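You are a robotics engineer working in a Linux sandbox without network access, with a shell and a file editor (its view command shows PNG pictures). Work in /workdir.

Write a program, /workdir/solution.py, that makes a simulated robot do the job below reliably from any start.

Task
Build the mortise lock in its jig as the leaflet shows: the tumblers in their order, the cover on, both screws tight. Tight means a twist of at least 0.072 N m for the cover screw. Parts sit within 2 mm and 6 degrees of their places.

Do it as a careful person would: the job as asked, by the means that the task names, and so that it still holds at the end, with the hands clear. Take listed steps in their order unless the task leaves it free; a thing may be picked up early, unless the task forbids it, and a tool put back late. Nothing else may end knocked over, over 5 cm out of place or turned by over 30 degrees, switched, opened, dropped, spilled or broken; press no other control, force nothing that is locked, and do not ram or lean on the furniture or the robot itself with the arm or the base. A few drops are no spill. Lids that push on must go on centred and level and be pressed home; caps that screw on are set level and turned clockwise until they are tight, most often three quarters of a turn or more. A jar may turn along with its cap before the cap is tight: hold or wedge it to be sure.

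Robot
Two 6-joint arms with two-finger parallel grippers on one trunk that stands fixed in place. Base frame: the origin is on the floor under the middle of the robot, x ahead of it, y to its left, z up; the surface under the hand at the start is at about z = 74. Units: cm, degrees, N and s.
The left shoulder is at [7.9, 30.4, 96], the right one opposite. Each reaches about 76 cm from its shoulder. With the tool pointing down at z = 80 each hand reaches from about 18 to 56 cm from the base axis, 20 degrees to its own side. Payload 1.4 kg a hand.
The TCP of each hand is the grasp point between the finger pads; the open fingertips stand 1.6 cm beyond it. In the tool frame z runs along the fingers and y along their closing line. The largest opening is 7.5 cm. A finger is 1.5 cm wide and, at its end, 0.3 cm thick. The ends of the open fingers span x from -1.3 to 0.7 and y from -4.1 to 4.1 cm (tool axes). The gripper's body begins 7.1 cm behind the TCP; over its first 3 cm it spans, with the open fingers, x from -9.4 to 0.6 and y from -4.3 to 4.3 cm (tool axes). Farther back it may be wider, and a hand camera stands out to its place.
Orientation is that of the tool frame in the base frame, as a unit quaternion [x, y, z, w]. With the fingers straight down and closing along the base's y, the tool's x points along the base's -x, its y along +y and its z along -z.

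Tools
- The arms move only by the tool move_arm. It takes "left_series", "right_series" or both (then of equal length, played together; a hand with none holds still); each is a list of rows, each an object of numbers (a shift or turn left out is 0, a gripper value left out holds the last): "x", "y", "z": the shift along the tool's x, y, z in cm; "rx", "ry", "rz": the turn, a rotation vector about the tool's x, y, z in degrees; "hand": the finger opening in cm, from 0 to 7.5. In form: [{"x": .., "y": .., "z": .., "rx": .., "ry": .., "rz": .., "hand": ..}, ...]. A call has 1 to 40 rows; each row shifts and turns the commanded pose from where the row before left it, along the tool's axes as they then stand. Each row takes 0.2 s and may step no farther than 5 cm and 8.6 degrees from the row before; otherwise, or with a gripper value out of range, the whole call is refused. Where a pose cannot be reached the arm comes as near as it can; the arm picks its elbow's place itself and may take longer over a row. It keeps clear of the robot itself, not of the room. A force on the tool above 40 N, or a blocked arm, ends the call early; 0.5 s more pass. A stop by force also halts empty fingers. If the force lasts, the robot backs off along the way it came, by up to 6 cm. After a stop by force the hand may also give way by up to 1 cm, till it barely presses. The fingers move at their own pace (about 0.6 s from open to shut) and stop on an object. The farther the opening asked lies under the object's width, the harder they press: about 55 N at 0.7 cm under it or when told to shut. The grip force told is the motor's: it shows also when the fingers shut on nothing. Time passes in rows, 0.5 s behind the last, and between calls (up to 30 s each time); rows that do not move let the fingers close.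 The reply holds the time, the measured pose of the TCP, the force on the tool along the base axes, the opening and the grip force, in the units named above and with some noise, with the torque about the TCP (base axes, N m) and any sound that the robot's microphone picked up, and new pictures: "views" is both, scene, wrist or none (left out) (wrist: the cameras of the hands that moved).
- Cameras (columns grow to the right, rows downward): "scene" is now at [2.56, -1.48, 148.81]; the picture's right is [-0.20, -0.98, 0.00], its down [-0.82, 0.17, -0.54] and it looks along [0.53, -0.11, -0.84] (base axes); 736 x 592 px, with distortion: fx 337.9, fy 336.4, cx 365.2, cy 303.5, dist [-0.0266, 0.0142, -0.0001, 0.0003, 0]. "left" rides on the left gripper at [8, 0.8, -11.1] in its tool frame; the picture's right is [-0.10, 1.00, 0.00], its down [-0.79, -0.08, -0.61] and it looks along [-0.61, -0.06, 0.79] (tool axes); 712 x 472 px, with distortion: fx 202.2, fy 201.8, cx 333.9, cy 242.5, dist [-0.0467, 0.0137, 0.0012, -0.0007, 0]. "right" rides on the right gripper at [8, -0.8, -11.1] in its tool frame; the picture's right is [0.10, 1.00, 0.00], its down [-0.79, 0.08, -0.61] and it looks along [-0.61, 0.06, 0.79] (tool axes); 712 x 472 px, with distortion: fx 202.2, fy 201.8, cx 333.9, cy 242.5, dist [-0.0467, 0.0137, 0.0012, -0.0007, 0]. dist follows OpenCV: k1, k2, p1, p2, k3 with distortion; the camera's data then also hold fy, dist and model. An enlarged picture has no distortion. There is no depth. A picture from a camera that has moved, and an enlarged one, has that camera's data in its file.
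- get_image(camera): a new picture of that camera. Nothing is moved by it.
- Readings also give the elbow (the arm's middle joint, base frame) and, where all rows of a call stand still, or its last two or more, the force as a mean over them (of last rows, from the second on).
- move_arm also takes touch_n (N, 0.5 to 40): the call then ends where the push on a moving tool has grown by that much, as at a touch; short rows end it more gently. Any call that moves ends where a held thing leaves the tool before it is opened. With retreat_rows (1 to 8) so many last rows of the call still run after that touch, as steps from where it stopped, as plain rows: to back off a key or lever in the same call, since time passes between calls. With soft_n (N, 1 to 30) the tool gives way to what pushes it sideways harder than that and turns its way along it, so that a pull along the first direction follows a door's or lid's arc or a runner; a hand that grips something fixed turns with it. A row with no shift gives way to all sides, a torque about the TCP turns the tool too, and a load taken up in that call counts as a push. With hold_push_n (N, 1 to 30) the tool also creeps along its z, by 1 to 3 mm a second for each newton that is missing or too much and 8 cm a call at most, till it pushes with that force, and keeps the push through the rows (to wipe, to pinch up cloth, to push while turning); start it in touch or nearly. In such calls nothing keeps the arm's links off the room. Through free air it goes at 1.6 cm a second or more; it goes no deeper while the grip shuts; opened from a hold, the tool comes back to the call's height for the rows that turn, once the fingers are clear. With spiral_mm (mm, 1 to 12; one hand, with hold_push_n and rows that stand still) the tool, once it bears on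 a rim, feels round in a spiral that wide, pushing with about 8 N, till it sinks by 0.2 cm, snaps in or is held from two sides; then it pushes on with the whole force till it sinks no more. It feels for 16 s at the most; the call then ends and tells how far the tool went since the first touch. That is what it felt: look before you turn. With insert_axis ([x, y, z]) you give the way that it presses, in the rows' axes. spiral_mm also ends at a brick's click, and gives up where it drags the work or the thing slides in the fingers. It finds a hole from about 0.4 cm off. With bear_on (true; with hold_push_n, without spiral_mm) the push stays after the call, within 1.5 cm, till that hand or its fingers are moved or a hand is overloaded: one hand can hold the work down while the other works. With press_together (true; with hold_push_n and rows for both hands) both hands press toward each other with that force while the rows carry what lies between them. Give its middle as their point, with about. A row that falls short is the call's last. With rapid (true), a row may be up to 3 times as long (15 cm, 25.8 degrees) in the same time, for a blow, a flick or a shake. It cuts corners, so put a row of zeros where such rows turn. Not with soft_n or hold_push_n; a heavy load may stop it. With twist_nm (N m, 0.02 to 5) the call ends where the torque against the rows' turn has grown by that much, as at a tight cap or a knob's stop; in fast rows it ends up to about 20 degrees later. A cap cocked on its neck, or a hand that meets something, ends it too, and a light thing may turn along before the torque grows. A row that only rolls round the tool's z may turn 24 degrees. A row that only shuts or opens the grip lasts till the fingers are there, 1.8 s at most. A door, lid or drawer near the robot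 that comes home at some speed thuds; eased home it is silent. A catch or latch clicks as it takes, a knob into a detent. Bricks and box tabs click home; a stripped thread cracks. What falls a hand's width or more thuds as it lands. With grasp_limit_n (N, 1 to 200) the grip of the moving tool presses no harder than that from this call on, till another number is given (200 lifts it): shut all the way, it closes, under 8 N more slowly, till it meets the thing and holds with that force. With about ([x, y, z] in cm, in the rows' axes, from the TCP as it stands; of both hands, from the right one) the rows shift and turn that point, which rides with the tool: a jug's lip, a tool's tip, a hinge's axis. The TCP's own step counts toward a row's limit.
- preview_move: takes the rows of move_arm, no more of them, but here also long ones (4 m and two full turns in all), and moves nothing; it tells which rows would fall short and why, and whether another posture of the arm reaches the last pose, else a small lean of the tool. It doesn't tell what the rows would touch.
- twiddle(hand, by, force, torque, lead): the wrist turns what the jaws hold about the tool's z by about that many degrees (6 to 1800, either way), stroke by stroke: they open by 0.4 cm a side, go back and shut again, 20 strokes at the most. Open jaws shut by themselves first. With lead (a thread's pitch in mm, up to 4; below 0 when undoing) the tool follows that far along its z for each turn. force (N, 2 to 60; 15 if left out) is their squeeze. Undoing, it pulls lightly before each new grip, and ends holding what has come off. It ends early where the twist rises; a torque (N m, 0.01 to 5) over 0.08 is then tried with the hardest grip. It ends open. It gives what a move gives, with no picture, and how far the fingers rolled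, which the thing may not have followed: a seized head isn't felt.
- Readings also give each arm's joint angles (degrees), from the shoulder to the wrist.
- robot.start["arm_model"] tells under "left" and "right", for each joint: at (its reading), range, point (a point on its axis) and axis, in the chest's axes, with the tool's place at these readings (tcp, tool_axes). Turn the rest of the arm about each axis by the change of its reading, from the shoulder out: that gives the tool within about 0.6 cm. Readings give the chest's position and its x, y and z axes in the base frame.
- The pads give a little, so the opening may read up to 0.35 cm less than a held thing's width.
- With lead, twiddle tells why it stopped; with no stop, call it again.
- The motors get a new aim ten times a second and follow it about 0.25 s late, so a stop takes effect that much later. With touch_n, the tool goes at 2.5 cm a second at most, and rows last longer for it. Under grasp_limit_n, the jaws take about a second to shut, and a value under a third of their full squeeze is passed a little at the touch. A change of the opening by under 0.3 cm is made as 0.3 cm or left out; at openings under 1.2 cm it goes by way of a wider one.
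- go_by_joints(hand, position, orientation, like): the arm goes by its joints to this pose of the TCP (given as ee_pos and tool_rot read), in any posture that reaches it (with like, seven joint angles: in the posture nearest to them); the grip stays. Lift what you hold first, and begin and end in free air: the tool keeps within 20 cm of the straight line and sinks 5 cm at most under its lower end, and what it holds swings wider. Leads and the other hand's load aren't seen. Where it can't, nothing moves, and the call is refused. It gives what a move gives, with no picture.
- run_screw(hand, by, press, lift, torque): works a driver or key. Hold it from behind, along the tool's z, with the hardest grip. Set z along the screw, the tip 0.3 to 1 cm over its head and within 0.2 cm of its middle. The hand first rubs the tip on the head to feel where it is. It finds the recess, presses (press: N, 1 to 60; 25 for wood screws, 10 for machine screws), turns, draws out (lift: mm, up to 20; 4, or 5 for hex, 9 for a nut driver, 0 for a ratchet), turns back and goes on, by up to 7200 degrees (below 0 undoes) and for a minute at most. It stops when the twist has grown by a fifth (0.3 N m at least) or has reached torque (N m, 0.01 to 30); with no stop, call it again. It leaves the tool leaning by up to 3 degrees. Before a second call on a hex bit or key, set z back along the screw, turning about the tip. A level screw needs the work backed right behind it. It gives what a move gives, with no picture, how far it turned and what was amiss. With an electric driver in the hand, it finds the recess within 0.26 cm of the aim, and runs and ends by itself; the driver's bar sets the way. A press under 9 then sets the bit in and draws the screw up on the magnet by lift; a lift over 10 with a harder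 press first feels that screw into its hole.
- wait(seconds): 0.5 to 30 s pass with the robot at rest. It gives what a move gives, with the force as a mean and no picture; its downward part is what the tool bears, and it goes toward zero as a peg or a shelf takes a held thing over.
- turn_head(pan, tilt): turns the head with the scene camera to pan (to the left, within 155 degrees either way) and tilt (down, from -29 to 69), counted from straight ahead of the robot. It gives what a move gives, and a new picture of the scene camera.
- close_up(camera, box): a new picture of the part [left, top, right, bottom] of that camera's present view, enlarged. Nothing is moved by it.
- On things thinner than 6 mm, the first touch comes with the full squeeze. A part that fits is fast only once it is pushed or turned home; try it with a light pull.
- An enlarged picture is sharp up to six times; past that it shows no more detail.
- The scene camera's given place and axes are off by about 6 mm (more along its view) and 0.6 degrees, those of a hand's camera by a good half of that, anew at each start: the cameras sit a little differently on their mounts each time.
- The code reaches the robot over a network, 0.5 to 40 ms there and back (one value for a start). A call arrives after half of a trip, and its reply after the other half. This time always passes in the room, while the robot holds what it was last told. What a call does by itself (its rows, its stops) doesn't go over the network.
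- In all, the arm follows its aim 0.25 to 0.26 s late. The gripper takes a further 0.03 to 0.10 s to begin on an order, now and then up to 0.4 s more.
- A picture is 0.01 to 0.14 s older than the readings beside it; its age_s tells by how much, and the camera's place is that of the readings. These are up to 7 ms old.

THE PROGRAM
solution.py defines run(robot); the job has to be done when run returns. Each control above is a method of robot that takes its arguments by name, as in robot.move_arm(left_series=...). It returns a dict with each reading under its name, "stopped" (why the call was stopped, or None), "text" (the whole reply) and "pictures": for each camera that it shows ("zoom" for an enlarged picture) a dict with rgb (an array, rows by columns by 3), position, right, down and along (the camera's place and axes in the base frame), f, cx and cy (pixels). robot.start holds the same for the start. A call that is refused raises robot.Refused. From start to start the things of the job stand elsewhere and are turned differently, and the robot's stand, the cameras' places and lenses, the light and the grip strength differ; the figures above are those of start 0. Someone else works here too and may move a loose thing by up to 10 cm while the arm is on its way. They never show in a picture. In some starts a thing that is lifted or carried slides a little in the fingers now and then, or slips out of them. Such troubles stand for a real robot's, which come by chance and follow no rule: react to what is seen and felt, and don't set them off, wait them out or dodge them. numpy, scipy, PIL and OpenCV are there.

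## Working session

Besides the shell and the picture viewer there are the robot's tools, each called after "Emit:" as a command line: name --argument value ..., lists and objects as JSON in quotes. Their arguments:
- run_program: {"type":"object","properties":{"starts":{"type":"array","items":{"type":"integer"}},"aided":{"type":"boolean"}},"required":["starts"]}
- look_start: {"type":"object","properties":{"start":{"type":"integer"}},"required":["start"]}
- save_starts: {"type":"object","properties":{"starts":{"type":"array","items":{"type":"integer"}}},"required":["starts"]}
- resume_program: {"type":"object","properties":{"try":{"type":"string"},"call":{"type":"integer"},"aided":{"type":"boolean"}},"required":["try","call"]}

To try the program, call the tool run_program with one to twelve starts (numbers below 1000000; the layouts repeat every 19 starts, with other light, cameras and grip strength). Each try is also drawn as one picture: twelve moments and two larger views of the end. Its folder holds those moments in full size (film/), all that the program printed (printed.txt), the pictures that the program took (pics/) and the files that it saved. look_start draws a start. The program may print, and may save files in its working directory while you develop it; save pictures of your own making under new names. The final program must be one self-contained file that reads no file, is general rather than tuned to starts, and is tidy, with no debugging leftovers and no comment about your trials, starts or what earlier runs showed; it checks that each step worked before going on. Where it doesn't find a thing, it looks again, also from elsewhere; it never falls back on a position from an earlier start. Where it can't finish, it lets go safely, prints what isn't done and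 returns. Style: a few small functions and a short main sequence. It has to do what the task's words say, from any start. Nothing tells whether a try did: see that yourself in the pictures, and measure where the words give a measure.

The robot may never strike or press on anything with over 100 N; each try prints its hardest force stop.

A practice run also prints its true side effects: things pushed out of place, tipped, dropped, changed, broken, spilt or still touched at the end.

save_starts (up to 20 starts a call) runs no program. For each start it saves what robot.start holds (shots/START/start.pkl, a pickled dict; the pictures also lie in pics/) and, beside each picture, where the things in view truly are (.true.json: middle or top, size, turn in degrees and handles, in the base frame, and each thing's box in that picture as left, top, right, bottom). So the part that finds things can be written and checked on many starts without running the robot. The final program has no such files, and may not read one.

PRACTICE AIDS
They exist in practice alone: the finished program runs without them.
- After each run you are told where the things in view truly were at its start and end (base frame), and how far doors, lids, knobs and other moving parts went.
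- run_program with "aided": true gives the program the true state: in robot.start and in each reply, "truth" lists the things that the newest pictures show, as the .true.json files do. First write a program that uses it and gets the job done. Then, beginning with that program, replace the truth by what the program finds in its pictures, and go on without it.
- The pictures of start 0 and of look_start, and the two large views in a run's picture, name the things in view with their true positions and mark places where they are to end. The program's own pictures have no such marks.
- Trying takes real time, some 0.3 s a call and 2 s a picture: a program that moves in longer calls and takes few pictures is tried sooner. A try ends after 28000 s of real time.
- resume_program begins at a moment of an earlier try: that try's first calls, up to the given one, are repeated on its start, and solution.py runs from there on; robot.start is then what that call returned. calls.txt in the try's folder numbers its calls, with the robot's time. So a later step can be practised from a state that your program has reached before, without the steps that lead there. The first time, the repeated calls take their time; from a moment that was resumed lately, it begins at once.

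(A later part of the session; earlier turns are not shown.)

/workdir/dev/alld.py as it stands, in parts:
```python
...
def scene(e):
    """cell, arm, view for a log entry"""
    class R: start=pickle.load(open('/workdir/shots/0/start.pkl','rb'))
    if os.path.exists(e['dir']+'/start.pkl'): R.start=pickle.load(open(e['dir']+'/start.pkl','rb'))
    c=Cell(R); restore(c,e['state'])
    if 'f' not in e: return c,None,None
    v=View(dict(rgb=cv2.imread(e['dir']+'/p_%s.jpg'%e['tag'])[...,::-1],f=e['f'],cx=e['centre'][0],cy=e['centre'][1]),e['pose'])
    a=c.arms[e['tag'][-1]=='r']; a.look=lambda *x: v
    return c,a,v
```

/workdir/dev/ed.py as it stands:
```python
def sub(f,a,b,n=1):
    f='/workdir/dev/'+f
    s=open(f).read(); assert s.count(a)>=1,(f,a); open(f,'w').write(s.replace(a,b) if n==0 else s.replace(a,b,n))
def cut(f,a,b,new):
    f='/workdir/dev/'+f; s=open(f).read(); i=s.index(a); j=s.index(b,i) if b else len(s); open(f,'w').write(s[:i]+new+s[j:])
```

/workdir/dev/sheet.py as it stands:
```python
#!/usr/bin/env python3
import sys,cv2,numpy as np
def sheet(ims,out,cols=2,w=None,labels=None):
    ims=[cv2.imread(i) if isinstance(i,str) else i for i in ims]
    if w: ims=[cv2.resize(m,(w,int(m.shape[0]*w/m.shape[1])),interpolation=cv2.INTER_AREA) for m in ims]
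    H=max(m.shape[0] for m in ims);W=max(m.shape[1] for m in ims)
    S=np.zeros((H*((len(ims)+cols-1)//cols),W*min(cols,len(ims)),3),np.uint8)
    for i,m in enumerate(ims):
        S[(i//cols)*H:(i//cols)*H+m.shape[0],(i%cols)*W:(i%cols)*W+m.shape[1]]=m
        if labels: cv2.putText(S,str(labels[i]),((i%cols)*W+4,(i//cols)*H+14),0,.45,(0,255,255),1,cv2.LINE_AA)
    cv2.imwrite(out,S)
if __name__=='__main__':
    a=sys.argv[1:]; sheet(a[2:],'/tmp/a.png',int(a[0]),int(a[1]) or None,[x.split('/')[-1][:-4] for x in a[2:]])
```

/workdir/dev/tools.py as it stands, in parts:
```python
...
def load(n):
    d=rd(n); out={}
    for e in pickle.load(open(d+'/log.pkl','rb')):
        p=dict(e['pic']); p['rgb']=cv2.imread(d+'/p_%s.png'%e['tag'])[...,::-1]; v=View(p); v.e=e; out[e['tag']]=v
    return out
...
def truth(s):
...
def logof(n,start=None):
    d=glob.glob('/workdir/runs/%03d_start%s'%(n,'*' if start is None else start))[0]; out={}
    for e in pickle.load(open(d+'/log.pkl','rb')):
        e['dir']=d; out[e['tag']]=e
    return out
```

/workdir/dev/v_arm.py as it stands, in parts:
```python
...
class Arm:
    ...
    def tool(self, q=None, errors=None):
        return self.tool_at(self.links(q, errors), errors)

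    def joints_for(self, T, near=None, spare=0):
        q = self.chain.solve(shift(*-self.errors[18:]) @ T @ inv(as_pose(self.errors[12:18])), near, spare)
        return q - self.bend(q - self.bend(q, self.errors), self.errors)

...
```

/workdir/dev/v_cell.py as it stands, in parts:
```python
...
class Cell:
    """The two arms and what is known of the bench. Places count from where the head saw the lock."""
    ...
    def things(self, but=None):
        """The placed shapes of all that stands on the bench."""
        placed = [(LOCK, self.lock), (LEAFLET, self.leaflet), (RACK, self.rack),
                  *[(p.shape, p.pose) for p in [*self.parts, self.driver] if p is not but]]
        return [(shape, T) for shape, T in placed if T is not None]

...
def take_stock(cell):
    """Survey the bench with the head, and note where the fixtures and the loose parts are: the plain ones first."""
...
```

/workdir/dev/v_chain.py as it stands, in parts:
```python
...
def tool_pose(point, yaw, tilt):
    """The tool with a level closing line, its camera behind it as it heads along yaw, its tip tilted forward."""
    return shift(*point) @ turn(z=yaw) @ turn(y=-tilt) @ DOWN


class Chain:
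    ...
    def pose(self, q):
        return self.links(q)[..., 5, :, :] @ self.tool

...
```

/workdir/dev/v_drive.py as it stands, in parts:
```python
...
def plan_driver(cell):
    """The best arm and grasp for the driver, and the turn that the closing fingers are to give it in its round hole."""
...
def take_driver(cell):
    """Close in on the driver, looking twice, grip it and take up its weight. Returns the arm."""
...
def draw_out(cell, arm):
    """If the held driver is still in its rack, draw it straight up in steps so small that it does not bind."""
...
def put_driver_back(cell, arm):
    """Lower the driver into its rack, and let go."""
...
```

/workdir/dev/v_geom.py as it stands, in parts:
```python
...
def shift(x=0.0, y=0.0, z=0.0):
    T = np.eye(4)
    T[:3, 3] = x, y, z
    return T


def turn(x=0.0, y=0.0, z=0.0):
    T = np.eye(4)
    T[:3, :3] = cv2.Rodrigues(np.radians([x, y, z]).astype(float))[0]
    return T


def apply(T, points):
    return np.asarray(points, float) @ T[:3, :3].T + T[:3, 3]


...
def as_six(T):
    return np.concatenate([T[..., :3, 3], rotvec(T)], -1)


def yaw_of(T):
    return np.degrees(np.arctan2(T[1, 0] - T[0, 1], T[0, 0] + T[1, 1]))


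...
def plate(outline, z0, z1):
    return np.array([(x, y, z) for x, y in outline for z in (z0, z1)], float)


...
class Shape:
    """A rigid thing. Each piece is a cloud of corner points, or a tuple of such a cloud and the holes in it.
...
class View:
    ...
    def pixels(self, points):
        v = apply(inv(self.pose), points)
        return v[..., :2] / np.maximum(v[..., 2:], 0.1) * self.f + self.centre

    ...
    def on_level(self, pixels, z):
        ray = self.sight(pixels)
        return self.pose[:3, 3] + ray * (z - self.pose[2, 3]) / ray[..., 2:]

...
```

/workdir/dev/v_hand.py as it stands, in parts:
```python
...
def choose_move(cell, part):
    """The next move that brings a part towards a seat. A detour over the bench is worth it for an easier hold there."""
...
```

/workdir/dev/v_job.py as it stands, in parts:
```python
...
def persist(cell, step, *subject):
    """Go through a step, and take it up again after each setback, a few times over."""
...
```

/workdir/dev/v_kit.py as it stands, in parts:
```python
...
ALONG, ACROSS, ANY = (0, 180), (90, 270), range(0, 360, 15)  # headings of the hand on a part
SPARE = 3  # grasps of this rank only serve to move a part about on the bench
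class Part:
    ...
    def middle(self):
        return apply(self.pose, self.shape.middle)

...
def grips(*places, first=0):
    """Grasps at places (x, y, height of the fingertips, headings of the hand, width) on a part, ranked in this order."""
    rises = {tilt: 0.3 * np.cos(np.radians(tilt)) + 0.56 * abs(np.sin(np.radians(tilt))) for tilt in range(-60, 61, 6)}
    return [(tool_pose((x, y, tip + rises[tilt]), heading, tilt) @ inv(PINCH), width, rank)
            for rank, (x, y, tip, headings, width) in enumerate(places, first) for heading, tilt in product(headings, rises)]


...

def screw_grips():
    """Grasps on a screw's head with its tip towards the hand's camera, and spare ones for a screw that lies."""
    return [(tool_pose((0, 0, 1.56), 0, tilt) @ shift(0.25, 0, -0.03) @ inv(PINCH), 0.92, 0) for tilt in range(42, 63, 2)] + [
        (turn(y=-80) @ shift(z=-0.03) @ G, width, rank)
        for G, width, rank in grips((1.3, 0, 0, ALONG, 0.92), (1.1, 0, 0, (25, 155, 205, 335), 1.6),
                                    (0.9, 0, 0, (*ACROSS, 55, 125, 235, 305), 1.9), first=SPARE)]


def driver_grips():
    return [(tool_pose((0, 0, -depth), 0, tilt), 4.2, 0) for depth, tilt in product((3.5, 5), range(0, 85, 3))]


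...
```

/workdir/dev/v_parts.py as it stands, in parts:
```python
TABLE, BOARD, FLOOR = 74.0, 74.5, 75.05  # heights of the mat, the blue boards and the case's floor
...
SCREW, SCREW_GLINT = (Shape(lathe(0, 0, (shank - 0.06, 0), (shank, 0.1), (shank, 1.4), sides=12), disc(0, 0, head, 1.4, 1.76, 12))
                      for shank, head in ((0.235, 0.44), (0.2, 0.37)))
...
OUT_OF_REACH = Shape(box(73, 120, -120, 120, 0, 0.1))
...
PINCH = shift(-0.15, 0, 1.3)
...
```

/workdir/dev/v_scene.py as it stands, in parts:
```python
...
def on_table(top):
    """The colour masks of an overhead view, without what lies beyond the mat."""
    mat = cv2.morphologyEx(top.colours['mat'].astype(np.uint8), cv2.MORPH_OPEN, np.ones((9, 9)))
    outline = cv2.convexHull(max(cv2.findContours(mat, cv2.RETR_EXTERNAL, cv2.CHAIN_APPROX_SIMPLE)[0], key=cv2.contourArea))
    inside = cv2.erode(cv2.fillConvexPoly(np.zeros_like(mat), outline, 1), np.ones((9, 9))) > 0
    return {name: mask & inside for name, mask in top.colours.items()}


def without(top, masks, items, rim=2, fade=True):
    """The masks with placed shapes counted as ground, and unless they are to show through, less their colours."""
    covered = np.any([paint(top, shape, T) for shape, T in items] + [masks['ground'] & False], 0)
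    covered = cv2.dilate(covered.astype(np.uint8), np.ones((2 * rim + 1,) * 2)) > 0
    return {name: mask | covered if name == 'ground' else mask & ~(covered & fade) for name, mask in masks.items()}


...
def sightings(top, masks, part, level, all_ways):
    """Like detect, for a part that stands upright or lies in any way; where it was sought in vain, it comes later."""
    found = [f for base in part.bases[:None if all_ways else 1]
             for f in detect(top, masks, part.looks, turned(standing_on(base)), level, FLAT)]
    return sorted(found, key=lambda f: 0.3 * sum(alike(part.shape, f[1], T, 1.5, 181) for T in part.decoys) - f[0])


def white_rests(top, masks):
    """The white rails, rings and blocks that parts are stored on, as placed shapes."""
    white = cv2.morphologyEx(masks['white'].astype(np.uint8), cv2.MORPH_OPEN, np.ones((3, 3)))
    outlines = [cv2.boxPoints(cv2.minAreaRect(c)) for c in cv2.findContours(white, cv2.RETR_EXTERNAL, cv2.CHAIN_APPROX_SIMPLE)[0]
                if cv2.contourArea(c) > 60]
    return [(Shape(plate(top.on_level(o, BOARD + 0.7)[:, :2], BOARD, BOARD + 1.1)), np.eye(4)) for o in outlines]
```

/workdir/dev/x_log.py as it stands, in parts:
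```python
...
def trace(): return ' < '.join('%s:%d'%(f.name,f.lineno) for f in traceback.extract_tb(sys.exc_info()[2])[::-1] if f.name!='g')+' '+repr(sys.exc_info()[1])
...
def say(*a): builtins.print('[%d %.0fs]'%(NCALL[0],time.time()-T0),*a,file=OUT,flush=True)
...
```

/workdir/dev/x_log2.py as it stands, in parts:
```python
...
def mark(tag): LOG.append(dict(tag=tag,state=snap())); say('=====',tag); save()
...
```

```bash
cd /workdir/dev; cat > t22.py <<'E'
from alld import *
import alld
alld.say=lambda *a: print(*a)
def gdesc(T):
    h=np.degrees(np.arctan2(-T[0,1],T[1,1])); return 'h%.0f t%.0f'%(h,np.degrees(np.arcsin(T[0,2]*np.cos(np.radians(h))+T[1,2]*np.sin(np.radians(h)))))
for a in sys.argv[1:]:
    n,s=a.split(':'); L=logof(int(n),s); tag=[t for t in L if t.endswith('top')][0]
    c,_,v=scene(L[tag]); c2,_,_=scene(L['end'])
    for x,y in zip(c.arms,c2.arms): x.errors,x.eye=y.errors,y.eye
    c.stand=c2.stand
    alld.survey=lambda r: v; alld.park=lambda c: None
    take_stock(c)
    print(a,[(p.name,None if p.pose is None else (p.middle.round(1),round(yaw_of(p.pose)),p.upright)) for p in [c.parts[0],*c.screws]])
    for p in [c.parts[0],*c.screws]:
        if p.pose is not None:
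            pl=choose_move(c,p)
            print('  ',p.name,pl and (pl[0].side,pl[2],gdesc(p.pose@pl[1]),pl[3][:3,3].round(), pl[0].joints_for(p.pose@pl[1]).round()))
    try:
        arm,G,tw=plan_driver(c); print("   drv %s %s d%.1f tw%.0f e%.0f"%(arm.side,gdesc(G),-G[2,3],yaw_of(tw),arm.joints_for(c.driver.pose@tw@G)[2]))
    except Setback as e: print(e)
E
python3 t22.py 54:87 54:96 & python3 t22.py 54:86 54:85 > /tmp/o2.txt; wait; cat /tmp/o2.txt
```

```text
  stock rocker 1.15
  stock right screw 1.03
54:87 [('switch', (array([ 37.5, -40.2,  75. ]), -123, np.True_)), ('left screw', (array([28.3, -9.8, 74.6]), -91, np.True_)), ('right screw', (array([43.2, 65. , 74.6]), 6, np.True_))]
   switch ('right', np.float64(2.0), 'h-33 t24', array([50., -2., 75.]), array([-17.,  23., 134.,   0.,  95.,  12.]))
   left screw ('right', np.float64(0.92), 'h-91 t-36', array([47., 13., 76.]), array([ 15.,  33., 150., -13.,  54., 107.]))
   right screw ('left', np.float64(0.92), 'h6 t24', array([35., 46., 74.]), array([ 44.,  55.,  74.,  32., 103.,  36.]))
   drv right h-0 t51 d5.0 tw0 e85
  stock steel tumbler 1.37
  stock spring 1.08
  stock switch 1.35
  stock right screw 1.07
54:96 [('switch', (array([ 18.1, -36.9,  75.2]), -37, np.False_)), ('left screw', (array([ 43.2, -23.7,  74.6]), -44, np.True_)), ('right screw', (array([17. , 49.7, 74.6]), 99, np.True_))]
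   switch ('right', np.float64(1.0), 'h-37 t-30', array([ 24., -51.,  74.]), array([-29.,  41., 118.,  55.,  86.,   8.]))
   left screw ('right', np.float64(0.92), 'h-44 t30', array([ 39., -50.,  74.]), array([ 15.,  38., 109.,  21., 115.,  56.]))
   right screw ('left', np.float64(0.92), 'h99 t-32', array([ 43., -13.,  76.]), array([ 73.,  50., 101.,  58., 103., -24.]))
   drv right h-0 t36 d3.5 tw0 e75
  stock spring 1.21
  stock switch 1.32
  stock right screw 1.25
54:86 [('switch', (array([ 32.8, -41.5,  74.9]), 123, np.False_)), ('left screw', (array([ 47.5, -44.7,  74.6]), -178, np.True_)), ('right screw', (array([ 42.1, -34.7,  74.6]), -117, np.True_))]
   switch ('right', np.float64(2.0), 'h-4 t-26', array([ 50., -54.,  75.]), array([-18.,  55.,  85.,  66.,  92., -16.]))
   left screw ('right', np.float64(0.92), 'h2 t12', array([ 36., -31.,  74.]), array([-19.,  47.,  88.,  33.,  86., -21.]))
   right screw ('right', np.float64(1.9), 'h8 t30', array([ 36., -26.,  74.]), array([ -9.,  26., 133.,  -8.,  82., -16.]))
   drv right h-0 t81 d5.0 tw10 e53
  stock latch 1.32
  stock spring 1.27
  stock steel tumbler 1.11
54:85 [('switch', (array([ 52.9, -35.6,  75. ]), 96, np.True_)), ('left screw', (array([56.2, 19. , 74.6]), 164, np.True_)), ('right screw', (array([ 36.4, -37.1,  74.6]), 123, np.True_))]
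   switch ('right', np.float64(1.0), 'h96 t6', array([ 49., -12.,  75.]), array([  -5.,   53.,   76.,   49.,   83., -102.]))
   left screw ('left', np.float64(0.92), 'h-16 t24', array([37., 44., 74.]), array([-22.,  51.,  84.,  23.,  88.,  -8.]))
   right screw ('right', np.float64(1.6), 'h-82 t12', array([ 30., -50.,  74.]), array([-15.,  25., 128.,  19., 101.,  65.]))
   drv right h-0 t60 d5.0 tw0 e74
```

```bash
cd /workdir/dev; cat > /tmp/t.py <<'E'
from alld import *
import alld
alld.say=lambda *a: None
ims=[]
for n,s in (54,'87'),(54,'96'),(54,'86'):
    L=logof(n,s); tag=[t for t in L if t.endswith('top')][0]
    c,_,v=scene(L[tag]); tr=truth(int(s))
    P=[np.array(t['centre']) for k,t in tr.items() if 'screw' in k and 'driver' not in k or 'switch' in k]
    print(s,[(k,t['centre'],t['yaw'],t['tilt']) for k,t in tr.items() if 'screw' in k and 'driver' not in k or 'switch' in k])
    row=[]
    for p in P:
        x,y=v.pixels(p).astype(int); im=cv2.copyMakeBorder(v.rgb,60,60,60,60,0)[y:y+120,x:x+120]
        row.append(cv2.resize(im,None,fx=3,fy=3,interpolation=cv2.INTER_CUBIC))
    while len(row)<3: row.append(row[0]*0)
    ims.append(np.hstack(row[:3]))
cv2.imwrite('/tmp/a.png',np.vstack(ims)[...,::-1])
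E
PYTHONPATH=$PYTHONPATH:. python3 /tmp/t.py; sed -n 60,80p tools.py
```

```text
87 [('bolt switch', [37.3, -40.4, 74.7], 146.0, 0), ('cover screw', [28.1, -10.0, 74.3], 141.0, 80)]
96 [('bolt switch', [19.3, -36.7, 74.7], -123.0, 0), ('cover screw', [29.0, -41.4, 74.9], -76.0, 79), ('cover screw2', [44.9, -23.7, 74.3], -163.0, 80)]
86 [('bolt switch', [32.8, -41.1, 74.7], 174.0, 0), ('cover screw', [58.3, -38.1, 74.7], 2.0, 109), ('cover screw2', [47.1, -44.1, 74.8], -51.0, 80)]
    for f in glob.glob('/workdir/shots/%d/**/*.true.json'%(s%19),recursive=True):
        for t in json.load(open(f))['things']:
            k=t['name']
            if k in out and np.linalg.norm(np.subtract(out[k]['centre'],t['centre']))>1: k+='2'
            out[k]=t
    return out

def logof(n,start=None):
    d=glob.glob('/workdir/runs/%03d_start%s'%(n,'*' if start is None else start))[0]; out={}
    for e in pickle.load(open(d+'/log.pkl','rb')):
        e['dir']=d; out[e['tag']]=e
    return out
```

View /tmp/a.png

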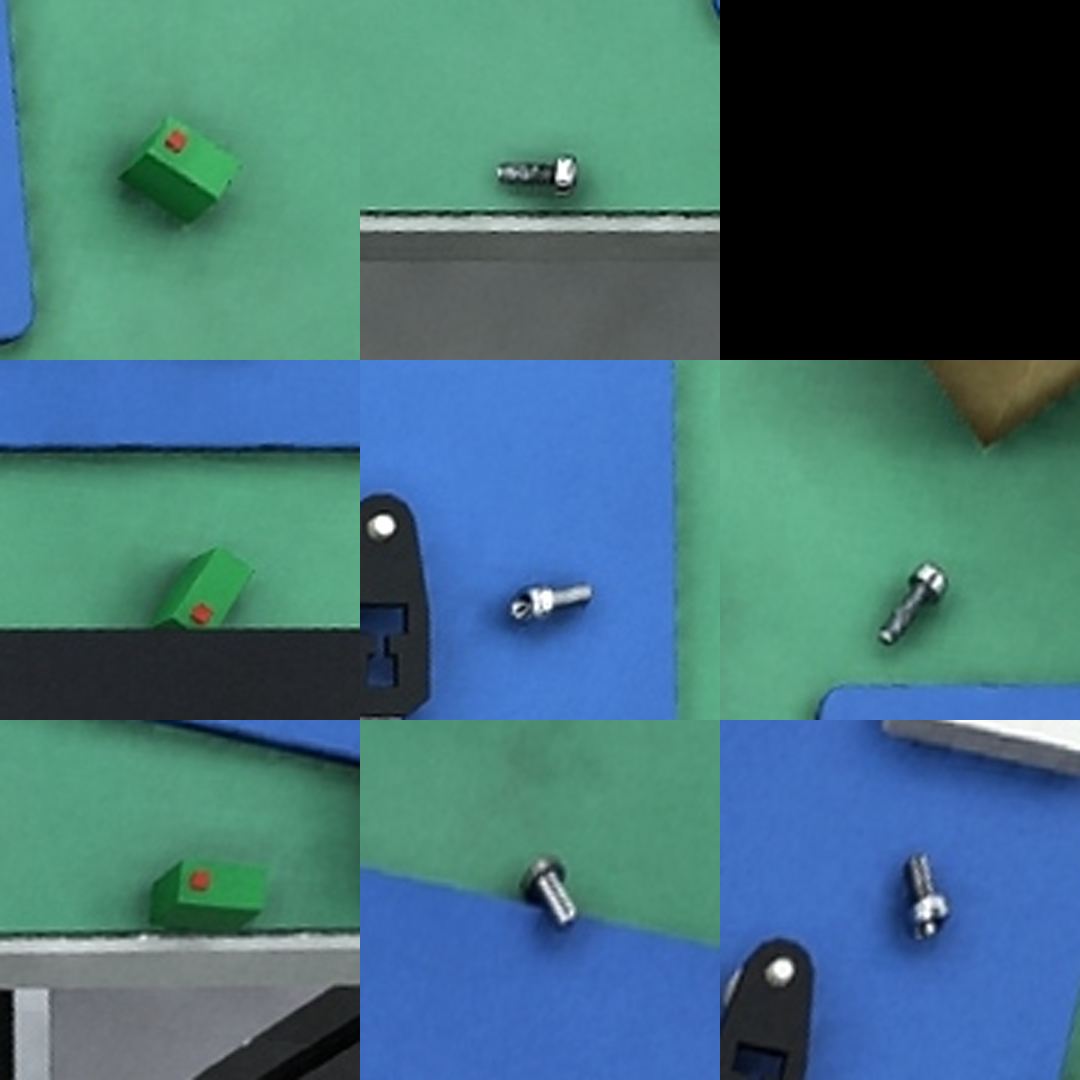

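```bash
cd /workdir/dev; cat > t23.py <<'E'
from alld import *
import alld
alld.say=lambda *a: print(*a)
def gdesc(T):
    h=np.degrees(np.arctan2(-T[0,1],T[1,1])); return 'h%.0f t%.0f'%(h,np.degrees(np.arcsin(T[0,2]*np.cos(np.radians(h))+T[1,2]*np.sin(np.radians(h)))))
for a in sys.argv[1:]:
    n,s=a.split(':'); L=logof(int(n),s); tags=[t for t in L if t.endswith('top') and L[t]['state']['parts'][11][1]]
    for tag in tags[:2]:
        c,_,v=scene(L[tag])
        alld.survey=lambda r: v; alld.park=lambda c: None
        take_stock(c)
        print(a,tag,[(p.name,None if p.pose is None else (p.middle.round(1),round(yaw_of(p.pose)))) for p in c.screws])
        for p in c.screws:
            if p.pose is not None and not p.done:
                pl=choose_move(c,p)
                print('  ',p.name,pl and (pl[0].side,pl[2],gdesc(p.pose@pl[1]),pl[3][:3,3].round(), pl[0].joints_for(p.pose@pl[1]).round()))
E
python3 t23.py 54:87 54:98 54:84 & python3 t23.py 54:86 54:85 > /tmp/o2.txt; wait; cat /tmp/o2.txt
```

```text
  stock right screw 1.01
54:87 0536top [('left screw', (array([28.3, -9.8, 74.6]), -91)), ('right screw', (array([44.4, 65.1, 74.6]), 175))]
   left screw ('right', np.float64(0.92), 'h-91 t-32', array([47., 13., 76.]), array([ 17.,  30., 149.,  -9.,  58., 108.]))
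   right screw ('left', np.float64(0.92), 'h-5 t31', array([33., 49., 74.]), array([ 46.,  55.,  78.,  28., 112.,  47.]))
54:87 0605top [('left screw', (array([47. , 13.1, 77. ]), -36)), ('right screw', None)]
54:98 0528top [('left screw', (array([ 30.7, -29.7,  74.6]), -134)), ('right screw', (array([ 37.7, -52. ,  74.6]), -144))]
   left screw ('right', np.float64(0.92), 'h-134 t-26', array([48.,  2., 76.]), array([-25.,  20., 160.,  -6.,  64., 111.]))
   right screw ('right', np.float64(0.92), 'h-144 t-28', array([ 55., -14.,  76.]), array([-53.,  43., 111.,  29.,  61.,  90.]))
54:98 0660top [('left screw', (array([47.8,  1.7, 77. ]), -24)), ('right screw', (array([ 48.1, -34.9,  74.6]), 33))]
   right screw ('right', np.float64(0.92), 'h33 t12', array([ 36., -58.,  74.]), array([ -4.,  45.,  92.,  35.,  82., -36.]))
54:84 0696top [('left screw', (array([ 44. , -66.6,  74.6]), -48)), ('right screw', (array([ 23.7, -42. ,  74.6]), 73))]
   left screw ('right', np.float64(1.6), 'h-23 t30', array([ 31., -66.,  74.]), array([-45.,  55.,  78.,  20.,  78., -16.]))
   right screw ('right', np.float64(0.92), 'h73 t-28', array([ 49., -23.,  76.]), array([ -0.,  28., 144.,  18., 116., -68.]))
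54:86 0635top [('left screw', (array([ 58.5, -38.5,  74.6]), 58)), ('right screw', (array([ 47.7, -45.4,  74.6]), -156))]
   left screw ('right', np.float64(1.9), 'h-67 t36', array([36., 10., 74.]), array([ -2.,  61.,  65.,  38., 124.,  60.]))
   right screw ('right', np.float64(0.92), 'h24 t12', array([ 40., -56.,  74.]), array([-19.,  48.,  86.,  36.,  82., -43.]))
  stock right screw 1.37
54:86 0739top [('left screw', (array([ 47.7, -45.4,  74.6]), -163)), ('right screw', (array([ 59.5, -39.4,  74.6]), 168))]
   left screw ('right', np.float64(0.92), 'h17 t18', array([36., 10., 74.]), array([-21.,  45.,  94.,  27.,  79., -38.]))
   right screw ('right', np.float64(0.92), 'h-12 t30', array([ 37., -22.,  74.]), array([-9., 54., 79., 17., 92.,  2.]))
54:85 0531top [('left screw', (array([ 28.3, -37.9,  74.6]), -45)), ('right screw', None)]
   left screw ('right', np.float64(0.92), 'h-45 t-28', array([47.,  3., 76.]), array([-30.,  47., 105.,  52.,  83.,  12.]))
```

```bash
cd /workdir/dev; cat > /tmp/t.py <<'E'
from alld import *
import alld
alld.say=lambda *a: None
ims=[]
for n,s,tag,p in (54,'87','0605top',(66,-39.5,74.3)),(54,'85','0531top',(56.2,19,74.6)):
    L=logof(n,s); c,_,v=scene(L[tag])
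    alld.survey=lambda r: v; alld.park=lambda c: None
    take_stock(c); masks=on_table(v)
    known=[*c.things(),(OUT_OF_REACH,shift(z=TABLE))]
    x,y=v.pixels(np.array(p)).astype(int)
    row=[v.rgb[y-60:y+60,x-60:x+60]]
    for rim in 3,0:
        free=without(v,masks,known,rim); f2=without(v,free,c.rests,4)
        row+=[np.dstack([m[k][y-60:y+60,x-60:x+60]*255 for k in ('grey','ground','gold')]).astype(np.uint8) for m in (free,f2)][:1+(rim>0)]
        print([(round(sc,2),apply(T,SCREW.middle).round(1)) for sc,T in sightings(v,f2,c.screws[1],74.25,False)])
    ims.append(cv2.resize(np.hstack(row),None,fx=2.5,fy=2.5,interpolation=cv2.INTER_NEAREST))
cv2.imwrite('/tmp/a.png',np.vstack(ims)[...,::-1])
E
PYTHONPATH=$PYTHONPATH:. python3 /tmp/t.py;  ./lg 054_start85 | grep "right screw" | head
```

```text
[]
[]
[]
[]
13 stock right screw 1.17
582 ===== right screw
582 choose_move right screw right w .92 pick h-45 t-28 place h12 t52 e120
584 spot right screw True [27.87 -38.34 74.42] yaw -47 down [.99 -. -.13]
584 choose_move right screw right w .92 pick h-47 t-30 place h12 t52 e120
```

View /tmp/a.png

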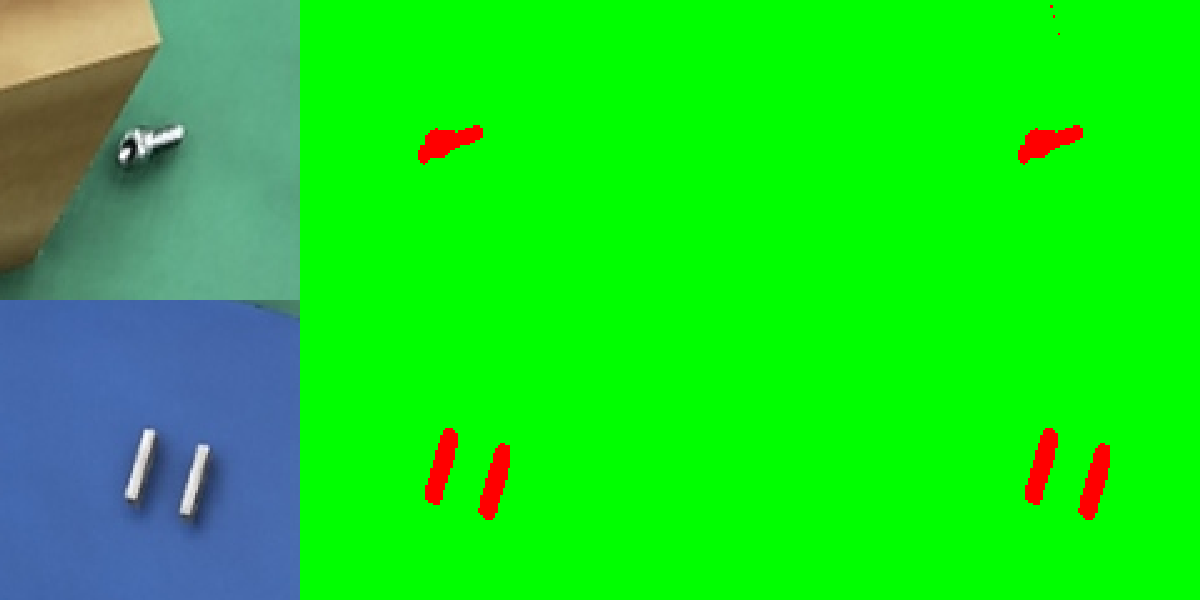

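```bash
cd /workdir/dev; cat > t24.py <<'E'
from alld import *
import alld
alld.say=lambda *a: None
rows=[]; crops=[]
for d in sorted(glob.glob('/workdir/runs/04[8-9]_start*')+glob.glob('/workdir/runs/05*_start*')):
    n,s=os.path.basename(d).split('_start')
    try: L=logof(int(n),s)
    except Exception: continue
    tags=[t for t in L if t.endswith('top') and os.path.exists(d+'/p_%s.jpg'%t)]
    late=[t for t in tags if L[t]['state']['parts'][11][1]]
    for tag in late[:1]:
        c,_,v=scene(L[tag]); masks=on_table(v)
        for p in c.parts:
            if not p.done: p.pose=None
        known=[*c.things(),(OUT_OF_REACH,shift(z=TABLE))]
        m=without(v,masks,known,3)
        k,lab,st,cen=cv2.connectedComponentsWithStats(m['grey'].astype(np.uint8))
        light=v.rgb.max(2)
        for i in range(1,k):
            if 40<st[i,4]<900:
                b=lab==i; core=cv2.erode(b.astype(np.uint8),np.ones((3,3)))>0
                if core.sum()<5: continue
                white=cv2.morphologyEx((m['white']&b).astype(np.uint8),cv2.MORPH_OPEN,np.ones((3,3))).sum()
                x,y=cen[i].astype(int); im=cv2.copyMakeBorder(v.rgb,25,25,25,25,0)[y:y+50,x:x+50]
                im=cv2.resize(im,None,fx=2,fy=2); l=light[core]
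                lap=np.abs(cv2.Laplacian(cv2.GaussianBlur(light.astype(np.float32),(0,0),0.7),-1))[core].mean()
                cv2.putText(im,'%d %d'%(st[i,4],white),(0,10),0,.38,(255,255,0),1); cv2.putText(im,'%d %d %.0f'%(*np.percentile(l,[10,90]),lap),(0,96),0,.38,(255,255,0),1)
                crops.append(im)
print(len(crops)); crops=crops[:140]
while len(crops)%14: crops.append(crops[0]*0)
cv2.imwrite('/tmp/a.png',np.vstack([np.hstack(crops[i:i+14]) for i in range(0,len(crops),14)])[...,::-1])
E
python3 t24.py
```

```text
127
```

View /tmp/a.png

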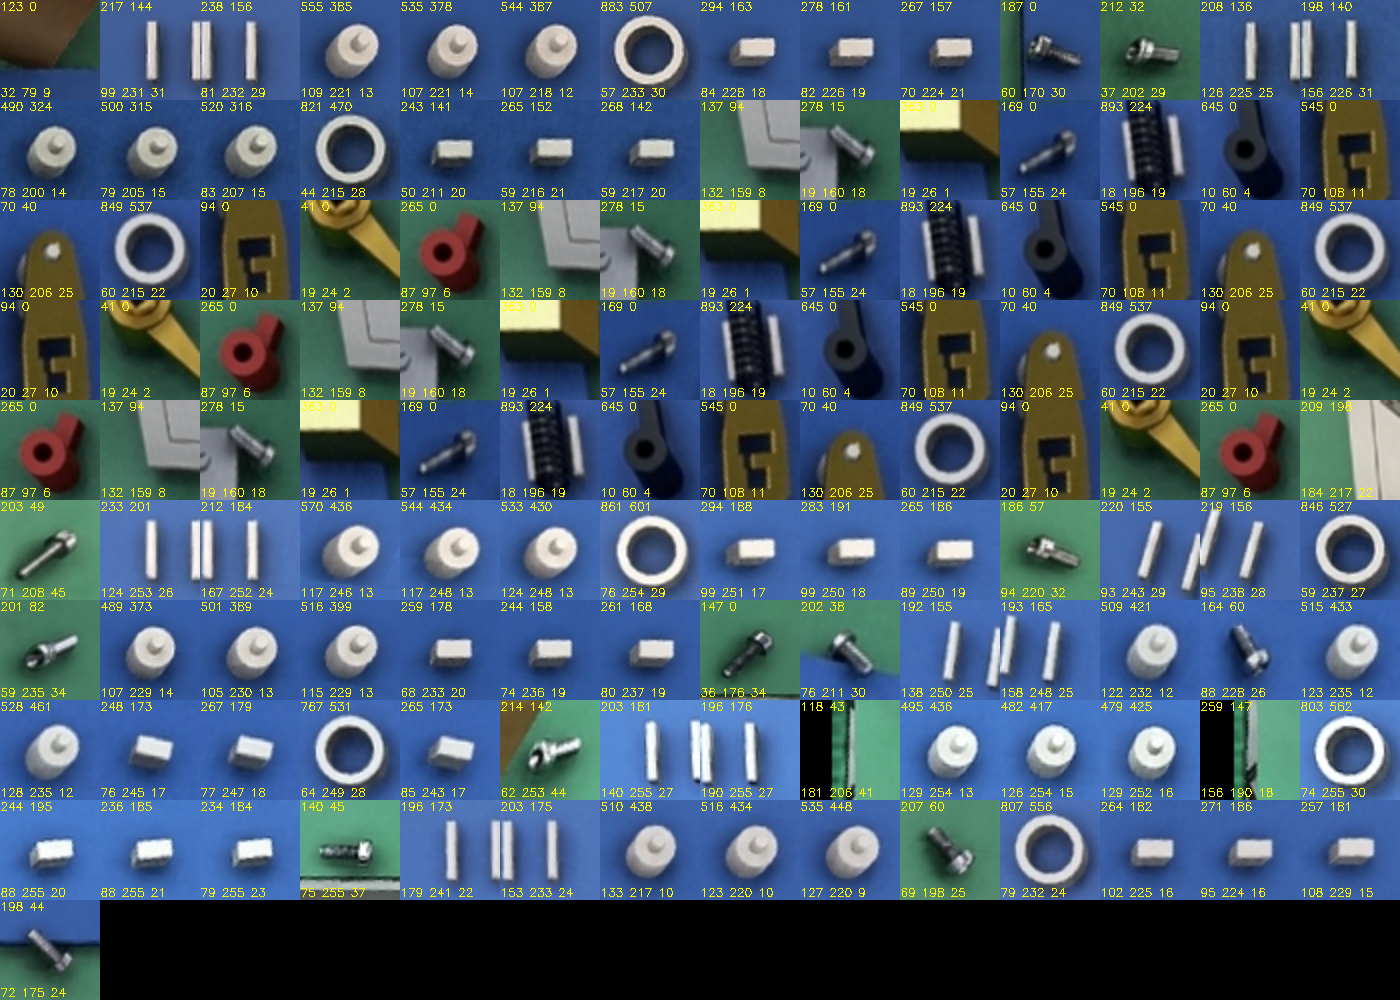

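```bash
cd /workdir/dev; cat > t24.py <<'E'
from alld import *
import alld
alld.say=lambda *a: None
crops=[]
for d in sorted(glob.glob('/workdir/runs/048_start*')+glob.glob('/workdir/runs/054_start*')):
    n,s=os.path.basename(d).split('_start')
    L=logof(int(n),s)
    tags=[t for t in L if t.endswith('top') and os.path.exists(d+'/p_%s.jpg'%t)]
    late=[t for t in tags if L[t]['state']['parts'][11][1]]
    for tag in late[:1]:
        c,_,v=scene(L[tag]); masks=on_table(v)
        for p in c.parts:
            if not p.done: p.pose=None
        known=[*c.things(),(OUT_OF_REACH,shift(z=TABLE))]
        m=without(v,masks,known,8)
        white = cv2.morphologyEx(m['white'].astype(np.uint8), cv2.MORPH_OPEN, np.ones((3, 3)))
        for k in cv2.findContours(white, cv2.RETR_EXTERNAL, cv2.CHAIN_APPROX_SIMPLE)[0]:
            A=cv2.contourArea(k)
            if 30<A<200:
                (x,y),(w,h),_=cv2.minAreaRect(k); x,y=int(x),int(y); im=cv2.resize(cv2.copyMakeBorder(v.rgb,25,25,25,25,0)[y:y+50,x:x+50],None,fx=2,fy=2)
                cv2.putText(im,'%d %.2f %.2f'%(A,A/w/h,A/cv2.contourArea(cv2.convexHull(k))),(0,10),0,.38,(255,255,0),1); crops.append((A/cv2.contourArea(cv2.convexHull(k)),im))
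crops=[im for _,im in sorted(crops,key=lambda c:c[0])]
while len(crops)%14: crops.append(crops[0]*0)
cv2.imwrite('/tmp/a.png',np.vstack([np.hstack(crops[i:i+14]) for i in range(0,len(crops),14)])[...,::-1])
E
python3 t24.py
```

```text
(no output)
```

View /tmp/a.png

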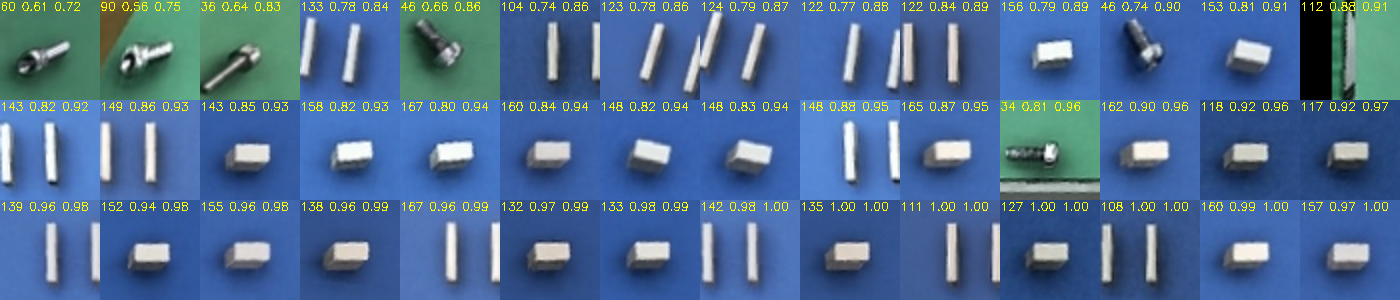

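```bash
cd /workdir/dev; cat > /tmp/e1.py <<'E'
from ed import *
cut('v_scene.py',"def white_rests(",None,'''def white_rests(top, masks):
    """The white rails, rings and blocks that parts are stored on, as placed shapes. A screw's glint is smaller or ragged."""
    white, rests = cv2.morphologyEx(masks['white'].astype(np.uint8), cv2.MORPH_OPEN, np.ones((3, 3))), []
    for outline in cv2.findContours(white, cv2.RETR_EXTERNAL, cv2.CHAIN_APPROX_SIMPLE)[0]:
        frame = cv2.minAreaRect(outline)
        if cv2.contourArea(outline) > np.clip(0.68 * np.prod(frame[1]), 65, 150):
            rests.append((Shape(plate(top.on_level(cv2.boxPoints(frame), BOARD + 0.7)[:, :2], BOARD, BOARD + 1.1)), np.eye(4)))
    return rests
''')
E
PYTHONPATH=$PYTHONPATH:. python3 /tmp/e1.py; ./lg 054_start85 | grep "left screw" | head -5; python3 t23.py 54:87 54:85; python3 - <<'E'
from tools import *
print([(k,t['centre'],t['tilt']) for k,t in truth(9).items() if 'screw' in k])
E
```

```text
517 ===== left screw
531 choose_move left screw right w 1.8 pick h25 t12 place h-10 t12 e76
533 spot left screw True [44.21 -57.66 74.62] yaw 118 down [.99 . -.16]
533 choose_move left screw right w 1.8 pick h29 t12 place h-10 t12 e76
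551 choose_move left screw left w .92 pick h80 t-29 place h-96 t52 e89
54:87 0536top [('left screw', (array([28.3, -9.8, 74.6]), -91)), ('right screw', (array([ 66. , -39.3,  74.6]), 120))]
   left screw ('right', np.float64(0.92), 'h-91 t-32', array([47., 13., 76.]), array([ 17.,  30., 149.,  -9.,  58., 108.]))
   right screw ('right', np.float64(1.9), 'h30 t48', array([ 32., -45.,  74.]), array([-16.,  65.,  65.,  12.,  56., -38.]))
54:87 0605top [('left screw', (array([47. , 13.1, 77. ]), -36)), ('right screw', (array([ 66. , -39.3,  74.6]), 121))]
   right screw ('right', np.float64(1.9), 'h30 t48', array([ 32., -45.,  74.]), array([-16.,  66.,  62.,  14.,  56., -38.]))
54:85 0531top [('left screw', (array([ 44.1, -57.1,  74.6]), 115)), ('right screw', (array([ 28.3, -37.9,  74.6]), -45))]
   left screw ('right', np.float64(1.9), 'h60 t12', array([33.,  8., 74.]), array([-36.,  54.,  76.,  48.,  78., -97.]))
   right screw ('right', np.float64(0.92), 'h-45 t-28', array([ 54., -12.,  76.]), array([-30.,  47., 105.,  52.,  83.,  12.]))
[('cover screw', [28.5, -38.5, 74.3], 80), ('cover screw2', [44.4, -57.9, 74.3], 80)]
```

```bash
cd /workdir/dev; cat > /tmp/e1.py <<'E'
from ed import *
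cut('v_kit.py',"def screw_grips(","def driver_grips",'''def screw_grips():
    """Grasps on a screw's head with its tip towards the hand's camera, and spare ones for a screw that lies."""
    spare = grips((1.3, 0, 0, ALONG, 0.92), (0.9, 0, 0, ACROSS, 1.8), first=SPARE)
    spare += grips((1.1, 0, 0, (25, 155, 205, 335), 1.6), (0.9, 0, 0, (55, 125, 235, 305), 1.9), first=SPARE + 4)
    return [(tool_pose((0, 0, 1.56), 0, tilt) @ shift(0.25, 0, -0.03) @ inv(PINCH), 0.92, 0) for tilt in range(42, 63, 2)] + [
        (turn(y=-80) @ shift(z=-0.03) @ G, width, rank) for G, width, rank in spare]


''')
E
PYTHONPATH=$PYTHONPATH:. python3 /tmp/e1.py
cat > x30.py <<'E'


def run(robot):
    cell = Cell(robot)
    try:
        persist(cell, take_stock)
        persist(cell, calibrate, cell.arms[1])
        mark('driver')
        for k in range(2):
            arm = take_driver(cell)
            say('took', gdesc(arm.tool()), arm.q)
            draw_out(cell, arm)
            say('held', as_six(arm.load[0][1]), cell.robot.wait(seconds=0.6)['right_ft_force'])
            put_driver_back(cell, arm)
            say('free', cell.robot.wait(seconds=0.6)['right_ft_force'])
    except Exception: say(trace())
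    mark('end')
E
./m x_log x_log2 x30; (top -b -d 60 -n 25 | grep -A6 "PID USER" > /tmp/top.txt &)
```

```text
(no output)
```

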